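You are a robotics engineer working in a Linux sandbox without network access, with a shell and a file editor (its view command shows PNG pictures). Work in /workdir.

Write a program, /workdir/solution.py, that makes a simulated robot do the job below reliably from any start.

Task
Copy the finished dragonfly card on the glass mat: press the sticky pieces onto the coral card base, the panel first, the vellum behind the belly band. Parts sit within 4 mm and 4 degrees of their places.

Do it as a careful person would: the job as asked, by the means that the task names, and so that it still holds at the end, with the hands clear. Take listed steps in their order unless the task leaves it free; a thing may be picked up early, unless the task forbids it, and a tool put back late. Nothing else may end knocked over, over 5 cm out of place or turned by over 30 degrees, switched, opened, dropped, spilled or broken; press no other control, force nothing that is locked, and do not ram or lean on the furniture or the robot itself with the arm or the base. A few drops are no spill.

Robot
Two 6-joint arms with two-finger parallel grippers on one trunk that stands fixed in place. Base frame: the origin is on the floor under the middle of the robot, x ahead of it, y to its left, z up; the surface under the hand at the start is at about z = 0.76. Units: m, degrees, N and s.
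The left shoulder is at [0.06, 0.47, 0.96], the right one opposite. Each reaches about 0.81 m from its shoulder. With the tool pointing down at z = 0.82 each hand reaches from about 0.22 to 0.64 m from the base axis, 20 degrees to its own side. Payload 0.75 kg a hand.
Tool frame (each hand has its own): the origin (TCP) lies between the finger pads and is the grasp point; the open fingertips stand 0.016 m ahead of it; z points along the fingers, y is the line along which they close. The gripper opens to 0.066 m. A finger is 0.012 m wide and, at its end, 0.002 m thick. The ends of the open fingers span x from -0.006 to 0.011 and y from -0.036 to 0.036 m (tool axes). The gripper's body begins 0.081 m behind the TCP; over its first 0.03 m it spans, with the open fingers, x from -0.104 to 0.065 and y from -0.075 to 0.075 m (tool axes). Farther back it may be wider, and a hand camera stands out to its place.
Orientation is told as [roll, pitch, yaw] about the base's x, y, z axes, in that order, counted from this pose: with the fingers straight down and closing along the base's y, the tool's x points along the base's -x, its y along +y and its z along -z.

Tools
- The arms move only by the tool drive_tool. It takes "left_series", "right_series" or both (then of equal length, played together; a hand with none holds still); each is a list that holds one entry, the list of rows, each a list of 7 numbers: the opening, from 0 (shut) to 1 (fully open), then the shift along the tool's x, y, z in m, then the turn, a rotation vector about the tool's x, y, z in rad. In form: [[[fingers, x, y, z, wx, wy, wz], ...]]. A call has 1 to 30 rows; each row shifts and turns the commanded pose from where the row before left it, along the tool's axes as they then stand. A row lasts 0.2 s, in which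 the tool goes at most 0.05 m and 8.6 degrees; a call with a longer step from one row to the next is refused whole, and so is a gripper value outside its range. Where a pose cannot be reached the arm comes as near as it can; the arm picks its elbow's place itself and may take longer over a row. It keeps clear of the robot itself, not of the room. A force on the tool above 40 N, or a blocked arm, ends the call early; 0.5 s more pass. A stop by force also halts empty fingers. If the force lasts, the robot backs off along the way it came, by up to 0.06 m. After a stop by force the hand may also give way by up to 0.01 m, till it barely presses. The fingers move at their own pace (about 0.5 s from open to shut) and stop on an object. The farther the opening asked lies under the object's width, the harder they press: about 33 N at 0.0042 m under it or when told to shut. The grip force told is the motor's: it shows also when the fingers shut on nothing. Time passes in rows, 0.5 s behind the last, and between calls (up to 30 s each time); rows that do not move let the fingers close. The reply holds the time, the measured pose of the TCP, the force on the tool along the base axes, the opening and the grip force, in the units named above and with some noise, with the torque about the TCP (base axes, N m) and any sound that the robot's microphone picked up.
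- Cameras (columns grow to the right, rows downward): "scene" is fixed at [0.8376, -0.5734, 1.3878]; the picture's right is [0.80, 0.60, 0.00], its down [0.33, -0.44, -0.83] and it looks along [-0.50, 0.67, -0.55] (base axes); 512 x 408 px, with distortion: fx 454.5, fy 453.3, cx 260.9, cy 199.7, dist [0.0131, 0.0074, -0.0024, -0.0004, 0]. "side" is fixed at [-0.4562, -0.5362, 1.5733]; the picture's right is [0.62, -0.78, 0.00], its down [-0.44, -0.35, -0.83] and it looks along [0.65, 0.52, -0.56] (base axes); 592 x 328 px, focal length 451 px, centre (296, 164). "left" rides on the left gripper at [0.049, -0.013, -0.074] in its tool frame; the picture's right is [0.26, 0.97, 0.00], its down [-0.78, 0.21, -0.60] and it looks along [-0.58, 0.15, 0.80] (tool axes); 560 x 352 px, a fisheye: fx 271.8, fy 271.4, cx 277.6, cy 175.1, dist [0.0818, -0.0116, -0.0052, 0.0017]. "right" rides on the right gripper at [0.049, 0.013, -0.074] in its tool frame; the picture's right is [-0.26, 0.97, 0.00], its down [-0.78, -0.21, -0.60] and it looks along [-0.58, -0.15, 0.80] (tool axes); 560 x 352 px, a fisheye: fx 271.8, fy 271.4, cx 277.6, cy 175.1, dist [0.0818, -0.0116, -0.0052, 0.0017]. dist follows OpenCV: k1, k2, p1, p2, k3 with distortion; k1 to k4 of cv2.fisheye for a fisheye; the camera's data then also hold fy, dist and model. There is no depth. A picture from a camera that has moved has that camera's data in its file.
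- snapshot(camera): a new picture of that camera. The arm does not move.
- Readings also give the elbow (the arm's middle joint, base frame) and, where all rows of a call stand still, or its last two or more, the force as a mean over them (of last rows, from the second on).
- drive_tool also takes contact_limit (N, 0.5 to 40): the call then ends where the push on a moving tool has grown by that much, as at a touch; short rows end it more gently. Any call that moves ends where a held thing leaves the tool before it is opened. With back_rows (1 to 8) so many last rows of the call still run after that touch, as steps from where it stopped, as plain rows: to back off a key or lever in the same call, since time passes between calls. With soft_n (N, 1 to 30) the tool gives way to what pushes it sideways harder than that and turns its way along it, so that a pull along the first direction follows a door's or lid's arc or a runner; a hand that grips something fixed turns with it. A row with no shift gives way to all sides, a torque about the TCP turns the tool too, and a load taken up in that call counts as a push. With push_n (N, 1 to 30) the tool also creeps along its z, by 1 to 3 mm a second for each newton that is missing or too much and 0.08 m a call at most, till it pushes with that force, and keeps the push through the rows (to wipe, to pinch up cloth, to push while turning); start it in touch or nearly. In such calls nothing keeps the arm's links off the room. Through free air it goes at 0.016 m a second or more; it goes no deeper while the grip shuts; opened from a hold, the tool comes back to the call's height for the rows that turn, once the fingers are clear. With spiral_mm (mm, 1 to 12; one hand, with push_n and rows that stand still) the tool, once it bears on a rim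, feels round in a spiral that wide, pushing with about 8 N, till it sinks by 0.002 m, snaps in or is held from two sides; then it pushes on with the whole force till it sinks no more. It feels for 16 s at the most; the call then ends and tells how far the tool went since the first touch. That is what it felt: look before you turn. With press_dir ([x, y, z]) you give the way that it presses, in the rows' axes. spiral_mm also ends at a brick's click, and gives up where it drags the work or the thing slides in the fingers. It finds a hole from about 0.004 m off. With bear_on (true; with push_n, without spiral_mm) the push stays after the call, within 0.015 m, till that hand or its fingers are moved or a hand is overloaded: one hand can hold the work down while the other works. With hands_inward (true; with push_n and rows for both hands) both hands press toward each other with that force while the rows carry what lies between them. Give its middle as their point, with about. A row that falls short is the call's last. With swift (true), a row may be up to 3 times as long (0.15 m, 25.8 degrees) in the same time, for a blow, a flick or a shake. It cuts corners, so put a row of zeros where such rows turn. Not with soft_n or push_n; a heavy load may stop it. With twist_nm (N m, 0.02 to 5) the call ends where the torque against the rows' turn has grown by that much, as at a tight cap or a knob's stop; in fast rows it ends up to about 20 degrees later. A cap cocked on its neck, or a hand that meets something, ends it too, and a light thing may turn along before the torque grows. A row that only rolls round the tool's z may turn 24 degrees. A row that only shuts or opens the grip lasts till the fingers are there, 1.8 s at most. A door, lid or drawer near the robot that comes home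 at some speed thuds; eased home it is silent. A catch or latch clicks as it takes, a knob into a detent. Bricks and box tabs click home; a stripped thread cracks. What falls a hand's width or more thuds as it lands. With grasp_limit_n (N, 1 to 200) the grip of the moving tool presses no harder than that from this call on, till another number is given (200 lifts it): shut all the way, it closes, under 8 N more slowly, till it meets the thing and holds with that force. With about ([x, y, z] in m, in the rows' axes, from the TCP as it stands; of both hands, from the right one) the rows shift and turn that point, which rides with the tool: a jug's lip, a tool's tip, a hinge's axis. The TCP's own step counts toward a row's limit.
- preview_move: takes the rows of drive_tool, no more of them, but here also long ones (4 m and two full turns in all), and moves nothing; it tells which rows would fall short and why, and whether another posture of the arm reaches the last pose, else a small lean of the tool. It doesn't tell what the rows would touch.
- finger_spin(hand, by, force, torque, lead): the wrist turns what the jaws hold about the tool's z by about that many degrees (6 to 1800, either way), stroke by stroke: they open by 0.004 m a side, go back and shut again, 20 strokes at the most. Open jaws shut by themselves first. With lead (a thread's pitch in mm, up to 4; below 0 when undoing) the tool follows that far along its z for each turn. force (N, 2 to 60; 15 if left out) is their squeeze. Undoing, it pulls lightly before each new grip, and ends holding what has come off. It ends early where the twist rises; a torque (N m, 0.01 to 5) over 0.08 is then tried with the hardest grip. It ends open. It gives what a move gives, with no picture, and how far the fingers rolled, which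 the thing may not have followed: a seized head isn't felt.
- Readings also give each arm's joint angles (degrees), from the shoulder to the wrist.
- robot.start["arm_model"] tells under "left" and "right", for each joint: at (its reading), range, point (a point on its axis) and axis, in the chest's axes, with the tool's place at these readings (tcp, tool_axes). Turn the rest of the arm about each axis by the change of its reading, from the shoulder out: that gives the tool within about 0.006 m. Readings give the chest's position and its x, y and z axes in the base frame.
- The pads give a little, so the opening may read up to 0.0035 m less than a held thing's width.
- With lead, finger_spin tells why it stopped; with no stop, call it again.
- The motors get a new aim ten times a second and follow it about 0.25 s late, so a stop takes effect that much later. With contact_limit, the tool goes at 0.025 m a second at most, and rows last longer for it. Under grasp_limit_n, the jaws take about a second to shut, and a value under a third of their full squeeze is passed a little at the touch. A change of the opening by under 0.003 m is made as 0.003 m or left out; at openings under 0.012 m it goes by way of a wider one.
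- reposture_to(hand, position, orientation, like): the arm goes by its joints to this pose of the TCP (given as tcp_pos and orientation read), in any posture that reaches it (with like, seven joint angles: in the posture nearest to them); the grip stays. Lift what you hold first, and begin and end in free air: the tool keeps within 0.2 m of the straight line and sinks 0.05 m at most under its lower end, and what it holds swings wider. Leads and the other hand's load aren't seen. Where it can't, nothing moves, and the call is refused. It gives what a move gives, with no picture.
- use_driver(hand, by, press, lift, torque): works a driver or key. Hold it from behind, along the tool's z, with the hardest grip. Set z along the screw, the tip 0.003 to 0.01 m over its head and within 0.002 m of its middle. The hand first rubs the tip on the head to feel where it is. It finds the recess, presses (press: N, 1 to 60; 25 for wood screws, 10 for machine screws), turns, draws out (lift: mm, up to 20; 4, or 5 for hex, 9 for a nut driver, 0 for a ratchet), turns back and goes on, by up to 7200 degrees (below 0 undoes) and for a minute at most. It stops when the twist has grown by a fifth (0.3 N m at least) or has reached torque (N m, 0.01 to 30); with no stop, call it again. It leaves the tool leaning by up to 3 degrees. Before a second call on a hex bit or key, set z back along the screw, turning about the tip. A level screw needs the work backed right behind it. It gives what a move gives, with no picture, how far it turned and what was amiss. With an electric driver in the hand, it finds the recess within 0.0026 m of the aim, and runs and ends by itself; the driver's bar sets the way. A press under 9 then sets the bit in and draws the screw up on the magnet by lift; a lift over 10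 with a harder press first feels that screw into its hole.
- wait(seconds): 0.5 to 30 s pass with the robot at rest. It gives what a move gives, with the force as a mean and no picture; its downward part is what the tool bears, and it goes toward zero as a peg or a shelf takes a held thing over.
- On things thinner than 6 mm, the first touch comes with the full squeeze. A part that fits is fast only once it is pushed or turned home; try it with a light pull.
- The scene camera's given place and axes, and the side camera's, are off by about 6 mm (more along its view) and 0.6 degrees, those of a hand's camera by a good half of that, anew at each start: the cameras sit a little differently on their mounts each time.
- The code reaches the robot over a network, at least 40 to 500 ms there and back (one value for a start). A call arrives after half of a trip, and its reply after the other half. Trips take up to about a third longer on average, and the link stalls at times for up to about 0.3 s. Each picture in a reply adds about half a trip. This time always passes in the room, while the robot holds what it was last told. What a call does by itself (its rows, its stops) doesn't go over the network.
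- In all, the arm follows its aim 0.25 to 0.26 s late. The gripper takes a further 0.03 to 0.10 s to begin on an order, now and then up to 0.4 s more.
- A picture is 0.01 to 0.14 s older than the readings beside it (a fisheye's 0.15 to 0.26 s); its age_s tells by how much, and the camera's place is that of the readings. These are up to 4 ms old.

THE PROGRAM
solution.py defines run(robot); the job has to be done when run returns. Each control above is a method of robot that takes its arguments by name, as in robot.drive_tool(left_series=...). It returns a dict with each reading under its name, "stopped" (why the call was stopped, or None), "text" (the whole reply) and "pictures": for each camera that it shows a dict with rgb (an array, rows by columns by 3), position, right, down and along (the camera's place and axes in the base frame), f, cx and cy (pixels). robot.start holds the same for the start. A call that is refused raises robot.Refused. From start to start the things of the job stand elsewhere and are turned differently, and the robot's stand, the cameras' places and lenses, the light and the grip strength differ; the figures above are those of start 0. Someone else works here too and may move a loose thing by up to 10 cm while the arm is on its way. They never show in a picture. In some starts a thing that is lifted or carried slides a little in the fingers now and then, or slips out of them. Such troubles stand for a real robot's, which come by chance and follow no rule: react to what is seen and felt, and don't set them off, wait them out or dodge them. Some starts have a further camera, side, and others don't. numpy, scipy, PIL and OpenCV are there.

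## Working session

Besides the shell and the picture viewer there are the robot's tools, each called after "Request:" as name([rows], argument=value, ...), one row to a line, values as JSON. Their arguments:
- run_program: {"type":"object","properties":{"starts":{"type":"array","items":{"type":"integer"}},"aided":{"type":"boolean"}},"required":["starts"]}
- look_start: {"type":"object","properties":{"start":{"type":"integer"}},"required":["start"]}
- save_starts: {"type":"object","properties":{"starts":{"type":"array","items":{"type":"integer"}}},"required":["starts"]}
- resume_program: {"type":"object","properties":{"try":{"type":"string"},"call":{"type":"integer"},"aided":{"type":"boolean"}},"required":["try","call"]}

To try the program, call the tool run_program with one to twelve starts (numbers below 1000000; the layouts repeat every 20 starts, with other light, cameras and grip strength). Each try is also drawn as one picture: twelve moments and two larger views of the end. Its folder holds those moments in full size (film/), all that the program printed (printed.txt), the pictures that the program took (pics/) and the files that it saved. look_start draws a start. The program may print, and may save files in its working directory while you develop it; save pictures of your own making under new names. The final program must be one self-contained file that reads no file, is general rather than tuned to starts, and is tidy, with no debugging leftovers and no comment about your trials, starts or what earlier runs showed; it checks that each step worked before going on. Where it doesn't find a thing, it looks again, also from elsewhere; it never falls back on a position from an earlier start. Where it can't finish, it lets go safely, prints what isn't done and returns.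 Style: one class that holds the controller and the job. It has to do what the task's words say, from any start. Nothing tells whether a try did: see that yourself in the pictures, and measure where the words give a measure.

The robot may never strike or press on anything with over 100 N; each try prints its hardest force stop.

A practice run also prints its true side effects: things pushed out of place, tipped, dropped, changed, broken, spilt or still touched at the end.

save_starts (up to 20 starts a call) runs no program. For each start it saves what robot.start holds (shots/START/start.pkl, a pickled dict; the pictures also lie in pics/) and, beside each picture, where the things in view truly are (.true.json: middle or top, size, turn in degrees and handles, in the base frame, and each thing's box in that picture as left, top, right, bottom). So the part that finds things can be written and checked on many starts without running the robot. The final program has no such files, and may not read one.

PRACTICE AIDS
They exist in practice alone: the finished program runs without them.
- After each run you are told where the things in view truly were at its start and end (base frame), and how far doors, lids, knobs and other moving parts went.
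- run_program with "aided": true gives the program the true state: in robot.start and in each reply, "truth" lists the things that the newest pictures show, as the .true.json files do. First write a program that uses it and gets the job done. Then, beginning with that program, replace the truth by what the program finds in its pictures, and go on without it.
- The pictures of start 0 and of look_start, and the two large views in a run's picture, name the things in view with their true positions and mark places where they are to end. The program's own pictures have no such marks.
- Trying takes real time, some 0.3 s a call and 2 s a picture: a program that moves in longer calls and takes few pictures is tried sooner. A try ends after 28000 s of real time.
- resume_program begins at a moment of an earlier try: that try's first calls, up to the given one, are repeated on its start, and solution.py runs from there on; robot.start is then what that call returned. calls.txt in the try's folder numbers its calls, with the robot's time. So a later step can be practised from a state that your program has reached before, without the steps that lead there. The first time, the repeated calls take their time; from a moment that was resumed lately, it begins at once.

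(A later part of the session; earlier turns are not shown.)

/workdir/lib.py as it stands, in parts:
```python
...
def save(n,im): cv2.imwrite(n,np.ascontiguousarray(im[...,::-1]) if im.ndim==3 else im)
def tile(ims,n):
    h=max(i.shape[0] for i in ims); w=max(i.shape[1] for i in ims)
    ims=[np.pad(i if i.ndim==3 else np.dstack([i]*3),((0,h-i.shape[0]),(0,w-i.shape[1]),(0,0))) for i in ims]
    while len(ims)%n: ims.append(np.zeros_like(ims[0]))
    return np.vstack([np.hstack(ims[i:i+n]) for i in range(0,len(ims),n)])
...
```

View /workdir/v/b.png

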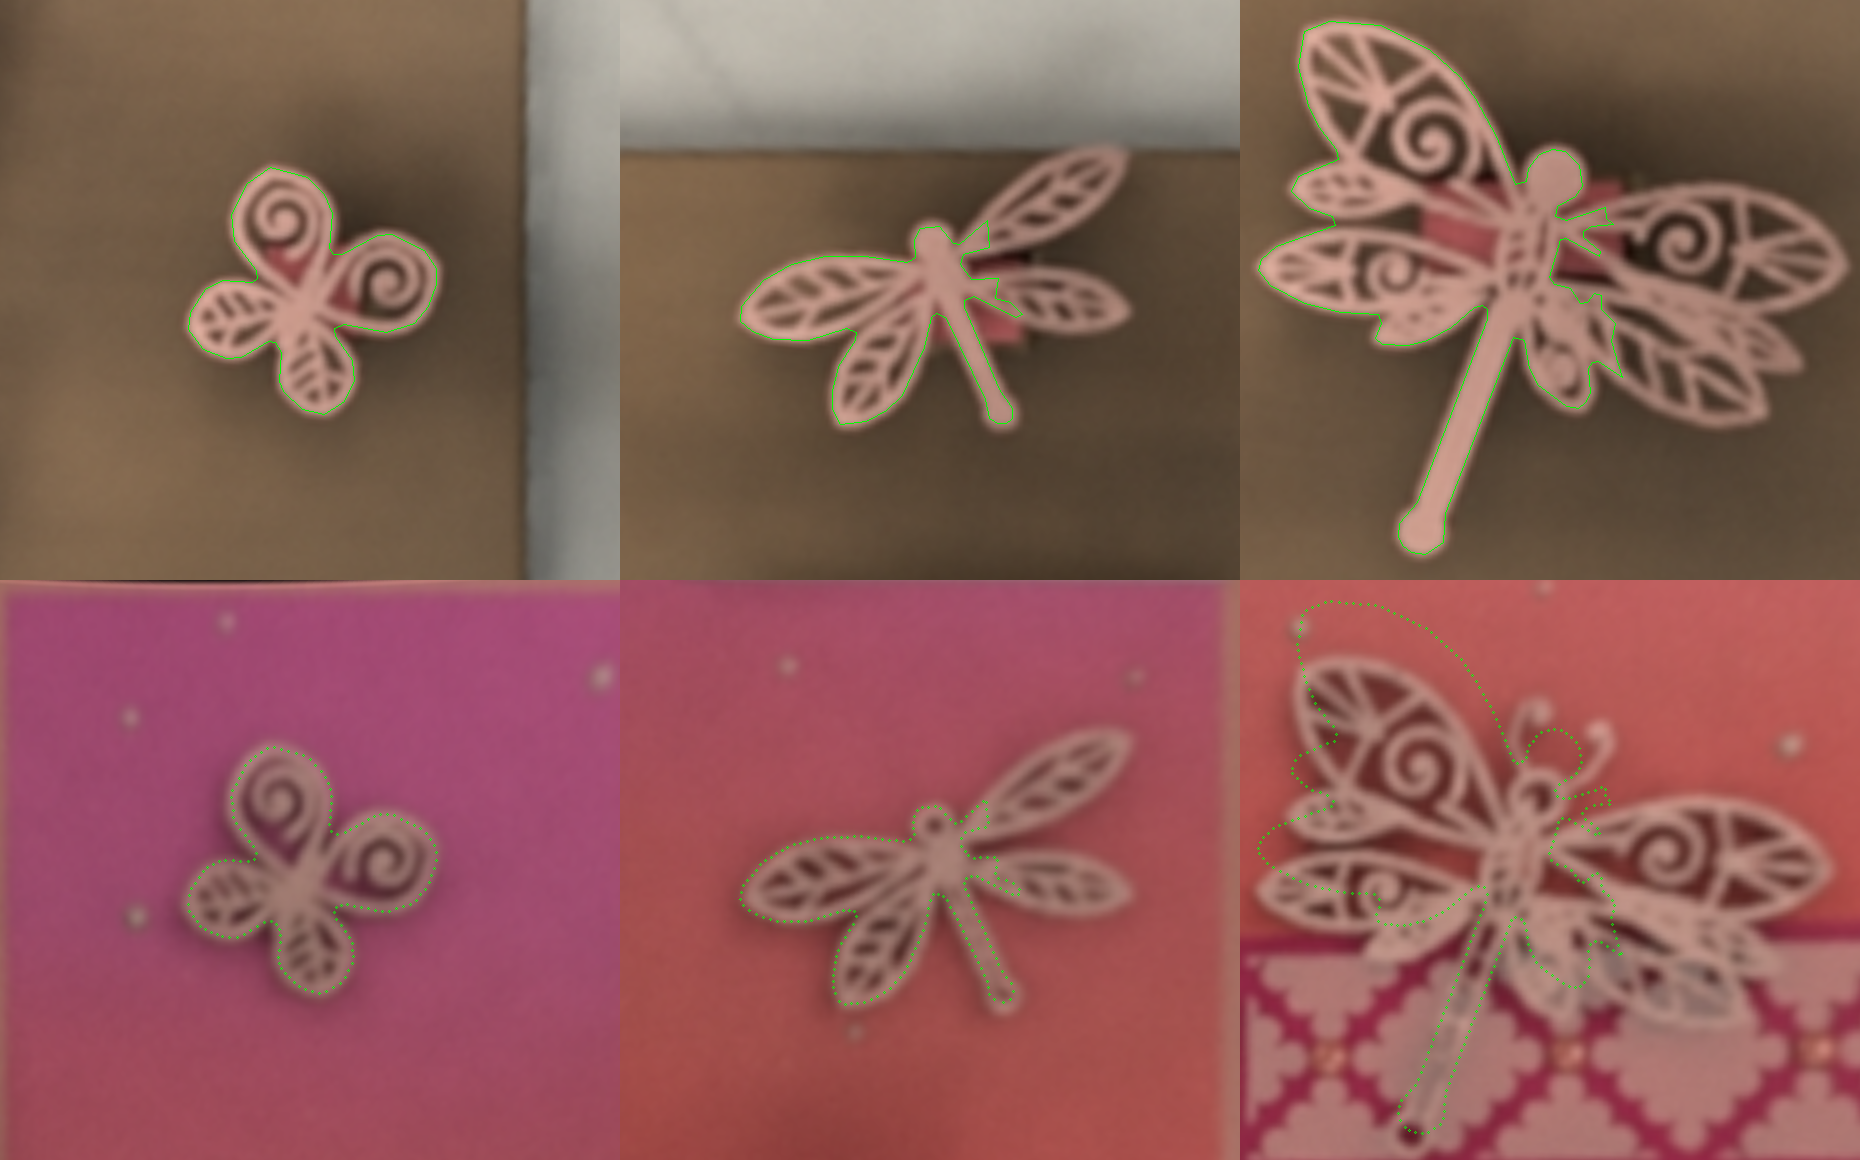

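```bash
cd /workdir && ls && cat m0.py && cat e6.py
```

```text
dev_head.py
dump.py
dump2.py
e1.py
e2.py
e3.py
e4.py
e5.py
e6.py
fit.py
kin.py
lib.py
m0.py
pics
runs
shots
solution.py
start0
t1.py
t2.py
t3.py
t4.py
t5.py
t6.py
t7.py
v
import numpy as np, cv2, pickle, time
from scipy.spatial.transform import Rotation
inv=np.linalg.inv
JOINTS=[0,1,3,4,5,6]
DOWN=np.diag([-1.,1.,-1.])
np.set_printoptions(precision=2,suppress=True,linewidth=200)
def frame(R,p):
    T=np.eye(4);T[:3,:3]=R;T[:3,3]=p;return T
def rotm(v): return cv2.Rodrigues(np.asarray(v,float))[0]
def rotv(R): return Rotation.from_matrix(R).as_rotvec()
def rpy(o): return Rotation.from_euler('xyz',o,degrees=True).as_matrix()@DOWN
def pose(p,o): return frame(rpy(o),p)
class M:
    def __init__(s,robot):
        s.robot=robot; s.now=robot.start; s.arm={}; s.aim={}; s.grip={}; s.slack={}; s.log=[('start',None,robot.start)]; s.moves=[]
        for h in ('left','right'):
            m=robot.start['arm_model'][h]; c=np.array(robot.start['chest position']); ax=np.array(m['axis'])[JOINTS]
            s.arm[h]=dict(at=np.radians(m['at'])[JOINTS],range=np.radians(m['range'])[JOINTS],point=np.array(m['point'])[JOINTS]+c,
                axis=ax/np.linalg.norm(ax,axis=1)[:,None],tool=frame(Rotation.from_matrix(np.array(m['tool_axes']).T).as_matrix(),m['tcp']+c))
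            s.aim[h]=s.read(h); s.grip[h]=1.
            s.slack[h]=np.radians([[-.2,-1.5,0,-.6,-.6,-.5],[.2,.5,.7,.6,-.1,.5]])
    def read(s,h): return pose(s.now[h+'_tcp_pos'],s.now[h+'_orientation'])
    def fk(s,h,q):
        a=s.arm[h];T=np.eye(4);P=[];A=[]
        for pt,ax,d in zip(a['point'],a['axis'],q-a['at']):
            P.append(T[:3,:3]@pt+T[:3,3]);A.append(T[:3,:3]@ax);R=rotm(ax*d);T=T@frame(R,pt-R@pt)
        T=T@a['tool']
        return T,np.hstack([np.cross(A,T[:3,3]-np.array(P)),A]).T
    def ik(s,h,T,q):
        lim=s.arm[h]['range']
        for i in range(40):
            F,J=s.fk(h,q); e=np.r_[T[:3,3]-F[:3,3],rotv(T[:3,:3]@F[:3,:3].T)]
            if np.abs(e).max()<1e-5: return q
            dq=np.linalg.solve(J.T@J+1e-6*np.eye(6),J.T@e); q=np.clip(q+dq*min(1,.3/np.abs(dq).max()),lim[:,0],lim[:,1])
        return None
    def joints(s,h):
        q=np.radians(s.now[h+'_joint angles'])[JOINTS]; F,J=s.fk(h,q); T=s.read(h)
        w=np.repeat([1/.0001,1/.0006],3); e=np.r_[T[:3,3]-F[:3,3],rotv(T[:3,:3]@F[:3,:3].T)]
        return q+np.linalg.lstsq(np.vstack([J*w[:,None],np.eye(6)/.0007]),np.r_[e*w,np.zeros(6)],rcond=None)[0]
    def send(s,h,aims,tag='',**kw):
        rows=[]
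        for T in aims:
            D=inv(s.aim[h])@T; n=int(max(1,np.ceil(np.linalg.norm(D[:3,3])/.048),np.ceil(np.linalg.norm(rotv(D[:3,:3]))/.145))); w=rotv(D[:3,:3])/n
            rows+=[[s.grip[h],*map(float,rotm(w*i).T@D[:3,3]/n),*map(float,w)] for i in range(n)]
            s.aim[h]=T
        for i in range(0,len(rows),30):
            s.now=s.robot.drive_tool(**{h+'_series':[rows[i:i+30]]},**kw)
            s.log.append((tag,{k:v.copy() for k,v in s.aim.items()},s.now))
            if s.now['stopped']: print('STOPPED',s.now['stopped']); break
    def move(s,h,T,step=.025,tag='',**kw):
        q=q0=s.joints(h); A=s.fk(h,q)[0]; w=rotv(A[:3,:3].T@T[:3,:3]); d=T[:3,3]-A[:3,3]
        n=int(max(1,np.ceil(np.linalg.norm(d)/step),np.ceil(np.linalg.norm(w)/(step*4.4))))
        qa=s.ik(h,s.aim[h],q); off=qa-q; aims=[]; way=np.zeros(6); run=np.zeros(6); lo,hi=s.slack[h]; mark=q
        for i in range(1,n+1):
            qn=s.ik(h,frame(A[:3,:3]@rotm(w*i/n),A[:3,3]+d*i/n),q)
            assert qn is not None,'unreachable'
            go=np.abs(qn-mark)>np.radians([.03,.03,.05,.15,.08,.2]); sg=np.sign(qn-mark)
            run=np.where(go,np.where(sg==way,run,0)+np.abs(qn-mark),run); way=np.where(go,sg,way); mark=np.where(go,qn,mark)
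            off=np.where(way>0,hi,np.where(way<0,lo,(lo+hi)/2))
            aims.append(s.fk(h,qn+off)[0]); q=qn
        s.send(h,aims+aims[-1:],tag,**kw)
        got=s.joints(h); seen=q+off-got
        s.moves.append((h,q0,q,got,off,way,run))
        stuck=(got-q0)*way<np.minimum(run/3,np.radians(.06))
        seen=seen+np.where(stuck&(n<3),way*np.radians(.08),0)
        s.slack[h]=np.array([np.where(way<0,seen,np.minimum(lo,seen-.003)),np.where(way>0,seen,np.maximum(hi,seen+.003))])
        R=s.read(h); return np.r_[(R[:3,3]-T[:3,3])*1e3,np.degrees(rotv(R[:3,:3]@T[:3,:3].T))]
    def snap(s,c,tag=''):
        r=s.robot.snapshot(camera=c); s.log.append((tag,None,r)); return r['pictures'][c]
    def dump(s): pickle.dump(s.log,open('log.pkl','wb')); pickle.dump(s.moves,open('moves.pkl','wb'))
def run(robot):
    m=M(robot); out=[]
    try:
        m.move('left',pose([.33,.36,1.0],[0,0,0]))
        h='right'
        m.move(h,pose([.36,-.13,.90],[0,30,-90]))
        m.move(h,pose([.34,.06,.86],[0,30,-90]))
        q0=m.joints(h); base=m.ik(h,m.aim[h],q0)
        def do(tag,qs):
            m.send(h,[m.fk(h,q)[0] for q in qs]); out.append((tag,qs[-1]-q0,m.joints(h)-q0,m.now['time_s']))
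        for i in range(8): do('hold',[base]*2)
        amp=np.radians([.8,2.,1.5,1.5,1.2,1.5])
        c=q0+np.radians([0,-.7,.3,0,-.3,0])
        tri=lambda t:2*abs(2*((t-.25)%1)-1)-1
        for i in range(60): do('stair',[c+amp*tri(i/np.array([30,40,24,20,26,22]))]*2)
        for i in range(6): do('hold',[c+amp*tri(59/np.array([30,40,24,20,26,22]))]*2)
        cur=out[-1][1]+q0
        for n in (1,6):
            for i in range(12):
                nx=c+np.radians([.4,1.7,.8,1.,.6,.9])*(-1)**i
                do('jump%d'%n,[cur+(nx-cur)*k/n for k in range(1,n+1)]+[nx]); cur=nx
    finally: pickle.dump(out,open('st.pkl','wb'))
```

```bash
cd /workdir && cat lib.py kin.py fit.py
```

```text
import numpy as np, cv2, pickle, json, glob
def camR(p): return np.array([p['right'],p['down'],p['along']],float)
def proj_cam(p,X):
    X=np.asarray(X,float)
    z=X[...,2]
    fy=p.get('fy',p['f']); d=p.get('dist')
    if p.get('model')=='fisheye':
        r=np.hypot(X[...,0],X[...,1])+1e-12
        th=np.arctan2(r,z); t2=th*th
        td=th*(1+t2*(d[0]+t2*(d[1]+t2*(d[2]+t2*d[3]))))
        x=X[...,0]/r*td; y=X[...,1]/r*td
    else:
        x=X[...,0]/z; y=X[...,1]/z
        if d is not None:
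            r2=x*x+y*y; k=1+r2*(d[0]+r2*(d[1]+r2*d[4]))
            x,y=x*k+2*d[2]*x*y+d[3]*(r2+2*x*x), y*k+d[2]*(r2+2*y*y)+2*d[3]*x*y
    return np.stack([p['f']*x+p['cx'],fy*y+p['cy']],-1)
def proj(p,W): return proj_cam(p,(np.asarray(W,float)-np.asarray(p['position']))@camR(p).T)
def rect(p,c,yaw,w,h,res,z):
    # picture: right = local -y , up = local +x  (as seen by the robot), yaw = turn of local x
    nx,ny=int(w/res),int(h/res)
    u,v=np.meshgrid((np.arange(nx)-nx/2+.5)*res,(np.arange(ny)-ny/2+.5)*res)
    lx,ly=-v,-u
    a=np.radians(yaw)
    W=np.stack([c[0]+lx*np.cos(a)-ly*np.sin(a),c[1]+lx*np.sin(a)+ly*np.cos(a),np.full_like(u,z)],-1)
    q=proj(p,W).astype(np.float32)
    return cv2.remap(p['rgb'],q[...,0],q[...,1],cv2.INTER_CUBIC)
def start(s): return pickle.load(open(f'/workdir/shots/{s}/start.pkl','rb'))
def truth(s):
    T={}
    for f in glob.glob(f'/workdir/shots/{s}/pics/*.true.json'):
        for t in json.load(open(f))['things']: T[t['name']]=t
    return T
def save(n,im): cv2.imwrite(n,np.ascontiguousarray(im[...,::-1]) if im.ndim==3 else im)
def tile(ims,n):
    h=max(i.shape[0] for i in ims); w=max(i.shape[1] for i in ims)
    ims=[np.pad(i if i.ndim==3 else np.dstack([i]*3),((0,h-i.shape[0]),(0,w-i.shape[1]),(0,0))) for i in ims]
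    while len(ims)%n: ims.append(np.zeros_like(ims[0]))
    return np.vstack([np.hstack(ims[i:i+n]) for i in range(0,len(ims),n)])
def pics(run):
    L=pickle.load(open(glob.glob(f'/workdir/runs/{run}*/log.pkl')[0],'rb'))
    return [(t,list(r['pictures'].values())[0]) for t,c,r in L if r['pictures']]
def up(im,k): return cv2.resize(im,None,fx=k,fy=k,interpolation=cv2.INTER_CUBIC)
def lab(im,t):
    im=np.ascontiguousarray(im); cv2.putText(im,str(t),(5,20),0,.6,(255,255,0),2); return im
def plot(series,w=900,h=260,lab_=''):
    im=np.full((h,w,3),255,np.uint8); al=np.concatenate([np.asarray(s,float) for s in series]); lo,hi=al.min(),al.max()+1e-9
    cols=[(200,0,0),(0,0,220),(0,150,0),(200,120,0),(150,0,150),(0,0,0)]
    st=10**np.floor(np.log10((hi-lo)/2)); st*=.5 if (hi-lo)/st<5 else 1
    for v in np.arange(np.ceil(lo/st)*st,hi,st):
        y=int(h-10-(v-lo)/(hi-lo)*(h-20)); cv2.line(im,(0,y),(w,y),(220,220,220)); cv2.putText(im,'%g'%round(v,6),(0,y),0,.35,(0,0,0))
    for s,c in zip(series,cols):
        P=np.c_[np.linspace(30,w-5,len(s)),h-10-(np.asarray(s)-lo)/(hi-lo)*(h-20)].astype(np.int32)
        cv2.polylines(im,[P],False,c,1,cv2.LINE_AA)
        for p in P: cv2.circle(im,tuple(map(int,p)),2,c,-1)
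    cv2.putText(im,lab_,(w//2,15),0,.5,(0,0,0)); return im
import numpy as np
from scipy.spatial.transform import Rotation as Rot
R0=np.diag([-1.,1.,-1.])
def rpy2R(o): return Rot.from_euler('xyz',o,degrees=True).as_matrix()@R0
def R2rpy(R): return Rot.from_matrix(R@R0.T).as_euler('xyz',degrees=True)
def mk(R,p):
    T=np.eye(4);T[:3,:3]=R;T[:3,3]=p;return T
def rv2R(v):
    t=np.sqrt(v[0]**2+v[1]**2+v[2]**2)
    K=np.array([[0,-v[2],v[1]],[v[2],0,-v[0]],[-v[1],v[0],0]])
    if t<1e-9: return np.eye(3)+K
    return np.eye(3)+np.sin(t)/t*K+(1-np.cos(t))/t**2*K@K
def R2rv(R): return Rot.from_matrix(R).as_rotvec()
inv=np.linalg.inv
J6=[0,1,3,4,5,6]
class Arm:
    def __init__(s,start,h):
        m=start['arm_model'][h]; c=np.array(start['chest position']); c=np.array([0,0,.96])
        s.q0=np.radians(np.array(m['at'])[J6]); s.lim=np.radians(np.array(m['range'])[J6])
        s.pt=np.array(m['point'])[J6]+c; ax=np.array(m['axis'])[J6]; s.ax=ax/np.linalg.norm(ax,axis=1)[:,None]
        s.T0=mk(Rot.from_matrix(np.array(m['tool_axes']).T).as_matrix(),np.array(m['tcp'])+c)
    def fk(s,q,jac=False):
        T=np.eye(4); P=[];A=[]
        for i in range(6):
            P.append(T[:3,:3]@s.pt[i]+T[:3,3]);A.append(T[:3,:3]@s.ax[i])
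            R=rv2R(s.ax[i]*(q[i]-s.q0[i])); T=T@mk(R,s.pt[i]-R@s.pt[i])
        T=T@s.T0
        if not jac: return T
        A=np.array(A);P=np.array(P)
        return T,np.hstack([np.cross(A,T[:3,3]-P),A]).T,P
    def ik(s,T,q):
        q=np.array(q,float)
        for i in range(60):
            F,J,_=s.fk(q,True)
            e=np.r_[T[:3,3]-F[:3,3],R2rv(T[:3,:3]@F[:3,:3].T)]
            if np.abs(e).max()<1e-6: break
            dq=np.linalg.solve(J.T@J+1e-6*np.eye(6),J.T@e); dq*=min(1,.3/np.abs(dq).max())
            q=np.clip(q+dq,s.lim[:,0],s.lim[:,1])
        return q,np.abs(e).max()
def readT(r,h): return mk(rpy2R(r[h+'_orientation']),r[h+'_tcp_pos'])
def readq(r,h): return np.radians(np.array(r[h+'_joint angles'])[J6])
from lib import *; from kin import *
from scipy.optimize import least_squares
np.set_printoptions(precision=2,suppress=True,linewidth=200)
def camT(p): return mk(Rot.from_matrix(camR(p).T).as_matrix(),p['position'])
def ap(T,X): return X@T[:3,:3].T+T[:3,3]
def exp6(x): return mk(rv2R(x[3:]),x[:3])
def log6(T): return np.r_[T[:3,3],R2rv(T[:3,:3])]
def Rz(a): return rv2R([0,0,a])
def place(x,y,z,yaw): return mk(Rz(np.radians(yaw)),[x,y,z])
def rect_edges(w,h,z=0,step=.003,c=(0,0),inset=.002):
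    P=[];N=[]
    for n,half,L in (((1,0),w/2,h),((-1,0),w/2,h),((0,1),h/2,w),((0,-1),h/2,w)):
        n=np.array(n,float);t=np.array([-n[1],n[0]])
        for s in np.linspace(-L/2+inset,L/2-inset,max(2,int(L/step))):
            P.append([*(n*half+t*s+c),z]);N.append([*n,0])
    return np.array(P),np.array(N)
def sample(img,q):
    q=q.astype(np.float32); return cv2.remap(img,q[...,0],q[...,1],cv2.INTER_LINEAR,borderMode=cv2.BORDER_REPLICATE)
def search(p,feat,mask,Pc,Nc,Tc,reach,thr):
    u=proj_cam(p,Pc); t=proj_cam(p,Pc+Tc*1e-4)-u; o=proj_cam(p,Pc+Nc*1e-4)-u
    t/=np.linalg.norm(t,axis=1)[:,None]+1e-12; n=np.c_[-t[:,1],t[:,0]]; n*=np.sign((n*o).sum(1))[:,None]
    s=np.arange(-reach-2,reach+2.01,.5); q=u[:,None]+s[None,:,None]*n[:,None]
    f=sum(sample(feat,q+k*t[:,None]) for k in (-1,0,1))/3
    H,W=feat.shape
    ok=(sample(mask.astype(np.float32),q)>.99)&(q[...,0]>1)&(q[...,0]<W-2)&(q[...,1]>1)&(q[...,1]<H-2)
    g=f[:,:-4]-f[:,4:]; g=np.where(ok[:,:-4]&ok[:,4:],g,-1e3); s=s[2:-2]
    i=np.clip(g.argmax(1),1,len(s)-2); r=np.arange(len(u))
    a,b,c=g[r,i-1],g[r,i],g[r,i+1]
    good=(b>thr)&(b>=a)&(b>=c)&(a>-500)&(c>-500)&(Pc[:,2]>0)
    d=s[i]+.5*np.clip(.5*(a-c)/np.minimum(a-2*b+c,-1e-6),-1,1)
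    return u+d[:,None]*n,n,good
def fit(p,groups,T0,mask,reaches=(20,10,5,3,2),prior=(.02,.1)):
    # T0: object -> camera
    T=T0.copy()
    for reach in reaches:
        P=[];M=[];Nn=[]
        for (X,N,feat,thr) in groups:
            Tg=np.cross(N,[0,0,1.])
            m,n,g=search(p,feat,mask,ap(T,X),N@T[:3,:3].T,Tg@T[:3,:3].T,reach,thr)
            P.append(X[g]);M.append(m[g]);Nn.append(n[g])
        P,M,Nn=map(np.vstack,(P,M,Nn))
        def res(x):
            Tn=exp6(x)@T
            return np.r_[((proj_cam(p,ap(Tn,P))-M)*Nn).sum(1),log6(Tn@inv(T0))/np.repeat(prior,3)*.3]
        s=least_squares(res,np.zeros(6),loss='cauchy',f_scale=max(.3,reach/6),x_scale=[.001]*3+[.01]*3)
        T=exp6(s.x)@T
    return T,s.fun[:-6],M
def notfinger(rgb):
    f=cv2.GaussianBlur(rgb.astype(np.float32),(0,0),1)
    return cv2.erode((f.max(2)>70).astype(np.uint8),np.ones((5,5)))
```

View /workdir/start0/pics/000_scene.png

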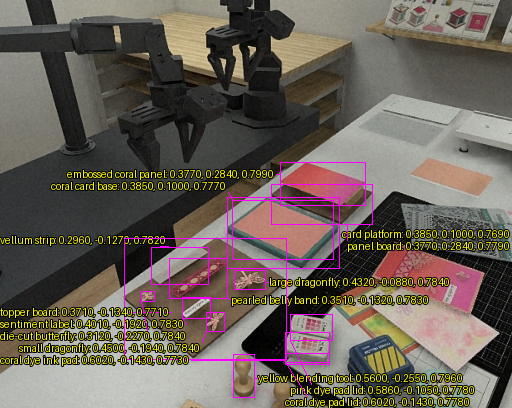

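View /workdir/start0/pics/000_right.png

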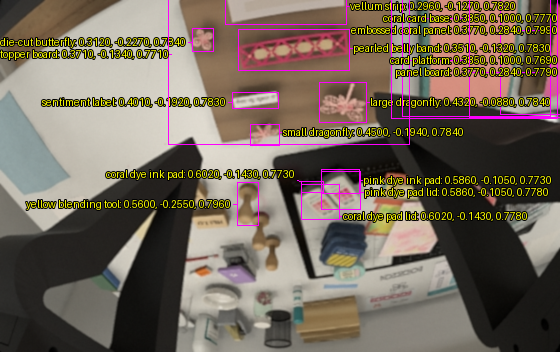

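```bash
cd /workdir && cat t6.py t7.py t4.py && ls v runs runs/009* && cat shots/0/pics/*scene.true.json | head -c 3500
```

```text
from fit import *
from scipy import ndimage as ni
V=pickle.load(open('v/V.pkl','rb'))
def rectT(p,T,c,w,h,res,z):
    nx,ny=int(round(w/res)),int(round(h/res))
    u,v=np.meshgrid((np.arange(nx)-nx/2+.5)*res+c[0],-(np.arange(ny)-ny/2+.5)*res+c[1])
    q=proj_cam(p,ap(T,np.stack([u,v,np.full_like(u,z)],-1))).astype(np.float32)
    return cv2.remap(p['rgb'],q[...,0],q[...,1],cv2.INTER_CUBIC)
if __name__=='__main__':
  out=[];O={};TP={}
  for name,c,i in (('butterfly',(.098,-.05),4),('small',(.052,.084),5),('large',(-.052,.056),6)):
    im=rectT(V[i][1],V[i][2],c,.07,.07,.0001,.0198); f=im.astype(np.float32)
    g=f[...,1]; 
    hi=cv2.GaussianBlur(cv2.dilate(np.where(f[...,0]-g>35,g,0).astype(np.float32),np.ones((41,41))),(0,0),8); lo=cv2.GaussianBlur(cv2.erode(g,np.ones((41,41))),(0,0),8)
    m=(g>np.maximum((hi+lo)/2,112))&(f[...,0]-g>(25 if name!='small' else 27))&(f[...,0]>160)
    m=ni.binary_fill_holes(cv2.morphologyEx(m.astype(np.uint8),cv2.MORPH_CLOSE,cv2.getStructuringElement(cv2.MORPH_ELLIPSE,(15,15))))
    m=cv2.GaussianBlur(m.astype(np.float32),(0,0),3)>.5
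    C=max(cv2.findContours(m.astype(np.uint8),cv2.RETR_EXTERNAL,cv2.CHAIN_APPROX_NONE)[0],key=cv2.contourArea)
    P=cv2.approxPolyDP(C,2.6,True)[:,0]
    Q=np.c_[P[:,0]-349.5,349.5-P[:,1]]*.1
    if cv2.contourArea(np.float32(Q),True)<0: Q=Q[::-1]
    print(name,len(Q),Q.min(0),Q.max(0),(Q.min(0)+Q.max(0))/2); O[name]=Q; TP[name]=im
    im=im.copy(); cv2.polylines(im,[P],True,(0,255,0),1); out.append(im[60:640,40:660])
  save('v/a.png',tile(out,3)); pickle.dump((O,TP),open('v/O.pkl','wb'))
from t6 import *
O,TP=pickle.load(open('v/O.pkl','rb'))
L=pickle.load(open('runs/008_start0/log.pkl','rb'))
W=mk(rpy2R([.54,1.36,-88.52])@R0,[.69845,.14889,.76875]); VM=[]; bias=np.eye(4)
for t,c,r in L:
    if not t.startswith('model'): continue
    p=r['pictures']['left']; f=p['rgb'].astype(np.float32); C=camT(p)
    X,N=rect_edges(.133,.181); X2,N2=rect_edges(.123,.173,z=.0005)
    mask=np.ones(f.shape[:2])
    To,res,M=fit(p,[(X,N,f[...,0]-f[...,1]*.7,25),(X2,N2,-f[...,1],10)],inv(C)@W,np.ones(f.shape[:2]),reaches=(6,4,3,2),prior=(.003,.01))
    fm=notfinger(p['rgb'])
    VM.append((t,p,To,fm)); Wn=C@To
    print(t,len(res),np.median(abs(res)).round(2),Wn[:3,3]*1e3,R2rpy(Wn[:3,:3]@R0))
pickle.dump(VM,open('v/VM.pkl','wb'))


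def outline(Q,step=.0007):
    Q=Q*1e-3;P=[];N=[]
    for a,b in zip(Q,np.roll(Q,-1,0)):
        L=np.linalg.norm(b-a);t=(b-a)/L;k=max(1,int(round(L/step)))
        for i in range(k): P.append([*(a+(b-a)*(i+.5)/k),0]);N.append([t[1],-t[0],0])
    return np.array(P),np.array(N)
init={'butterfly':(-.0343,.0565,.002),'small':(.0322,.0115,.002),'large':(-.028,-.028,.002),'label':(.0335,.048,.002),'band':(0,-.0445,.001)}
ims=[]
for name,c in init.items():
    X0,N0=outline(O[name]) if name in O else rect_edges(*{'label':(.055,.0135),'band':(.123,.027)}[name],step=.001)
    ch=np.float32([0,-1,0] if name=='band' else [0,1,0]); x=np.r_[c,0]
    pts=lambda x:ap(place(x[0],x[1],x[2],np.degrees(x[3])),X0)
    for reach in (4,3,2,2):
        obs=[search(p,p['rgb'].astype(np.float32)@ch,mk_,ap(T,pts(x)),N0@T[:3,:3].T,np.cross(N0,[0,0,1])@T[:3,:3].T,reach,10) for t,p,T,mk_ in VM]
        s=least_squares(lambda x:np.concatenate([((proj_cam(p,ap(T,pts(x)))-m)*n).sum(1)[g] for (t,p,T,_),(m,n,g) in zip(VM,obs)]),x,loss='cauchy',f_scale=.4,x_scale=1e-3); x=s.x
    print(name,x*[1e3,1e3,1e3,57.3],len(s.fun),np.median(abs(s.fun)).round(2))
    if name in O:
        t,p,T,_=VM[{'butterfly':5,'small':4,'large':1}[name]]; im=rectT(p,T,x[:2],.07,.07,.0001,x[2]); q=ap(place(0,0,0,np.degrees(x[3])),X0)
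        for u in q: cv2.circle(im,(int(349.5+u[0]*1e4),int(349.5-u[1]*1e4)),1,(0,255,0))
        ims.append(im[60:640,40:660])
save('v/b.png',np.vstack([cv2.imread('v/a.png')[...,::-1],tile(ims,3)]))
from fit import *
E0,E1,G=pickle.load(open('v/fing.pkl','rb'))
def rays(p,u):
    u=np.asarray(u,float); x=(u[...,0]-p['cx'])/p['f']; y=(u[...,1]-p['cy'])/p['fy']; td=np.hypot(x,y); th=td.copy(); d=p['dist']
    for i in range(20):
        t2=th*th; th=td/(1+t2*(d[0]+t2*(d[1]+t2*(d[2]+t2*d[3]))))
    return np.stack([x/td*np.sin(th),y/td*np.sin(th),np.cos(th)],-1)
p=G[-1][0]; o=E1[:3,3]; m=np.array([1,-1,1])
def plane(u,v,mir):
    n=np.cross(*(rays(p,[u,v])@E1[:3,:3].T)); n/=np.linalg.norm(n)
    return (n*m,n@o) if mir else (n,n@o)
def line(l,r,k,vals):
    (n1,d1),(n2,d2)=plane(*l,True),plane(*r,False)
    return [np.linalg.solve([n1,n2,np.eye(3)[k]],[d1,d2,v]) for v in vals]
Al,Bl,Ol,Il=(193,137.6),(202.4,158.8),(94.7,227.6),(177,351); Ar,Br,Or,Ir=(374.7,93),(376,117),(546,127.6),(484,341)
Ls=np.array([line((Al,Ol),(Ar,Or),2,(.017,-.015)),line((Al,Bl),(Ar,Br),0,(.003,-.001)),line((Bl,Il),(Br,Ir),2,(.015,-.025))])
Ls[1]=[[.0035,.0345,.020],[-.0015,.0345,.020]]
Ls[:,:,1]-=.033
def at(u,k,v):
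    a=rays(p,u)@E1[:3,:3].T; return o+a*(v-o[k])/a[k]
Ls[0]=[at((379,93.6),2,.0145)-[0,.033,0],at((500,116),2,-.021)-[0,.033,0]]
Ls[1]=[[3.84e-3,0,15.5e-3],[-1.19e-3,0,15.1e-3]]
Ls[2]=[[-2.25e-3,0,13.55e-3],[-17.08e-3,4.17e-3,-27.41e-3]]
print(Ls*1e3)
CEN=np.array([0.003,.008,-.002])
def pts(Ls,w):
    P=[];N=[];T=[];I=[]
    for sg in (1,-1):
        for i,(a,b) in enumerate(Ls):
            for t in np.linspace(0,1,6 if i==1 else 20):
                f=lambda v:(v+[0,w/2,0])*[1,sg,1]
                P.append(f(a+(b-a)*t));T.append((b-a)*[1,sg,1]/np.linalg.norm(b-a));n=f(a+(b-a)*t)-f(CEN);N.append(n/np.linalg.norm(n));I.append(i)
    return map(np.array,(P,N,T,I))
def lum(p): return -np.log(p['rgb'].astype(np.float32).max(2)+20)*50
def lum(p): return -p['rgb'].astype(np.float32).max(2)
if __name__=='__main__':
  E=E1.copy(); L0=Ls.copy()
  G=[g for g in G if g[1]>.02]
  for reach in (20,14,8,5,3,2,2):
    obs=[]
    for p,w in G:
        P,N,T,I=pts(Ls,w); Ei=inv(E)
        obs.append(search(p,lum(p),np.ones(p['rgb'].shape[:2]),ap(Ei,P),N@Ei[:3,:3].T,T@Ei[:3,:3].T,reach,25))
    def res(x):
        Ln=Ls+x[:18].reshape(3,2,3); Ei=inv(exp6(x[18:])@E); out=[]
        for (p,w),(mm,n,g) in zip(G,obs):
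            P=next(pts(Ln,w)); out+=list((((proj_cam(p,ap(Ei,P))-mm)*n).sum(1))[g])
        return np.r_[out,(Ln-L0).ravel()/.005*.2,log6(exp6(x[18:])@E@inv(E1))/[.0001,.002,.0001,.001,.003,.003]*.2]
    s=least_squares(res,np.zeros(24),loss='cauchy',f_scale=reach/6,x_scale=1e-3); Ls=Ls+s.x[:18].reshape(3,2,3); E=exp6(s.x[18:])@E
    print(len(s.fun),np.median(abs(s.fun)),np.percentile(abs(s.fun),90))
  print((Ls*1e3).reshape(3,6),log6(E@inv(E0))*1e3)
  out=[]
  for p,w in G:
    im=up(p['rgb'],3)
    for u in proj_cam(p,ap(inv(E),next(pts(Ls,w)))): cv2.circle(im,tuple((u*3+1).round().astype(int)),2,(0,255,0))
    out.append(im[200:900,300:1600])
  save('v/a.png',out[0])
  # all starts
  R=[]
  for s_ in range(20):
    st=start(s_)
    for h in ('left','right'):
        p=st['pictures'][h]; En=inv(readT(st,h))@camT(p); E=En.copy(); P,N,T,I=pts(Ls,st[h+'_gripper_width'])
        for reach in (25,15,8,4,2,2):
            Ei=inv(E); mm,n,g=search(p,lum(p),np.ones(p['rgb'].shape[:2]),ap(Ei,P),N@Ei[:3,:3].T,T@Ei[:3,:3].T,reach,15)
            def res(x):
                Ex=mk(rv2R(x[3:])@En[:3,:3],En[:3,3]+x[:3])
                return np.r_[((proj_cam(p,ap(inv(Ex),P))-mm)*n).sum(1)[g],x/np.repeat([.004,.005],3)*.3]
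            s=least_squares(res,np.r_[E[:3,3]-En[:3,3],R2rv(E[:3,:3]@En[:3,:3].T)],loss='cauchy',f_scale=reach/6,x_scale=1e-3); x=s.x; E=mk(rv2R(x[3:])@En[:3,:3],En[:3,3]+x[:3])
        R.append(np.r_[x[:3]*1e3,np.degrees(x[3:]),g.sum(),np.median(abs(s.fun)),En[:3,3]*1e3])
  R=np.array(R); print(R[:10]); print(np.median(R[0::2],0),np.median(R[1::2],0),R.mean(0),R.std(0),sep='\n')
  pickle.dump(Ls,open('v/Ls.pkl','wb'))
runs:
002_start1
003_start0
004_start0
005_start0
006_start0
007_start0
008_start0
009_start0

runs/009_start0:
calls.txt
film
film.png
pics
printed.txt
solution.py
st.pkl

v:
Ls.pkl
O.pkl
V.pkl
VM.pkl
a.png
b.png
fing.pkl
{"time_s": 0.0, "things": [{"name": "embossed coral panel", "centre": [0.377, 0.284, 0.799], "size": [0.123, 0.173, 0.002], "yaw": -90.0, "tilt": 0, "foot_top_z": [0.798, 0.8], "box": [280, 162, 365, 205]}, {"name": "vellum strip", "centre": [0.296, -0.127, 0.782], "size": [0.123, 0.027, 0.001], "yaw": -95.0, "tilt": 0, "foot_top_z": [0.782, 0.783], "box": [151, 247, 208, 284]}, {"name": "pearled belly band", "centre": [0.351, -0.132, 0.783], "size": [0.123, 0.027, 0.001], "yaw": -95.0, "tilt": 0, "foot_top_z": [0.782, 0.783], "box": [169, 258, 227, 298]}, {"name": "sentiment label", "centre": [0.401, -0.192, 0.783], "size": [0.055, 0.013, 0.003], "yaw": -95.0, "tilt": 0, "foot_top_z": [0.782, 0.785], "box": [182, 297, 210, 318]}, {"name": "die-cut butterfly", "centre": [0.312, -0.227, 0.784], "size": [0.025, 0.025, 0.004], "yaw": -95.0, "tilt": 0, "foot_top_z": [0.782, 0.786], "box": [141, 291, 154, 301]}, {"name": "small dragonfly", "centre": [0.45, -0.194, 0.784], "size": [0.039, 0.028, 0.004], "yaw": -95.0, "tilt": 0, "foot_top_z": [0.782, 0.786], "box": [206, 312, 224, 331]}, {"name": "large dragonfly", "centre": [0.432, -0.088, 0.784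], "size": [0.059, 0.053, 0.004], "yaw": -95.0, "tilt": 0, "foot_top_z": [0.782, 0.786], "box": [234, 270, 265, 289]}, {"name": "topper board", "centre": [0.371, -0.134, 0.771], "size": [0.24, 0.2, 0.022], "yaw": -95.0, "tilt": 0, "foot_top_z": [0.76, 0.782], "box": [124, 238, 286, 359]}, {"name": "coral card base", "centre": [0.385, 0.1, 0.777], "size": [0.133, 0.181, 0.002], "yaw": -90.0, "tilt": 0, "foot_top_z": [0.776, 0.778], "box": [232, 200, 333, 259]}, {"name": "card platform", "centre": [0.385, 0.1, 0.769], "size": [0.151, 0.199, 0.017], "yaw": -90.0, "tilt": 0, "foot_top_z": [0.76, 0.777], "box": [227, 197, 339, 268]}, {"name": "yellow blending tool", "centre": [0.56, -0.255, 0.796], "size": [0.032, 0.032, 0.073], "yaw": -90.0, "tilt": 0, "foot_top_z": [0.76, 0.833], "box": [233, 354, 254, 397]}, {"name": "pink dye pad lid", "centre": [0.586, -0.105, 0.778], "size": [0.039, 0.068, 0.012], "yaw": -67.0, "tilt": 0, "foot_top_z": [0.772, 0.784], "box": [290, 314, 332, 340]}, {"name": "pink dye ink pad", "centre": [0.586, -0.105, 0.773], "size": [0.039, 0.067, 0.013], "yaw": -67.0, "tilt": 0, "foot_top_z": [0.766, 0.779]}, {"name": "coral dye pad lid", "centre": [0.602, -0.143, 0.778], "size": [0.039, 0.068, 0.012], "yaw": -67.0, "tilt": 0, "foot_top_z": [0.772, 0.784], "box": [285, 332, 329, 362]}, {"name": "panel board", "centre": [0.377, 0.284, 0.779], "size": [0.16, 0.2, 0.038], "yaw": -90.0, "tilt": 0, "foot_top_z": [0.76, 0.798], "box": [271, 184, 372, 224]}, {"name": "coral dye ink pad", "centre": [0.602, -0.143, 0.773], "size": [0.039, 0.067, 0.013], "yaw": -67.0, "tilt": 0, "foot_top_z": [0.766, 0.779], "box": [285, 353, 329, 364]}]}
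```

```bash
cd /workdir && cat > t8.py <<'EOF'
from t6 import *
O,TP=pickle.load(open('v/O.pkl','rb'))
print([(v[0]) for v in V])
ims=[TP[n][60:640,20:680] for n in TP]
save('v/a.png',np.vstack([tile(ims,3),tile([cv2.normalize(i[...,1],None,0,255,cv2.NORM_MINMAX) for i in ims],3)]))
EOF
python t8.py
```

```text
['board', 'vel', 'band', 'lab', 'but', 'small', 'large', 'h', 'a', 'b', 'c', 'd', 'e']
```

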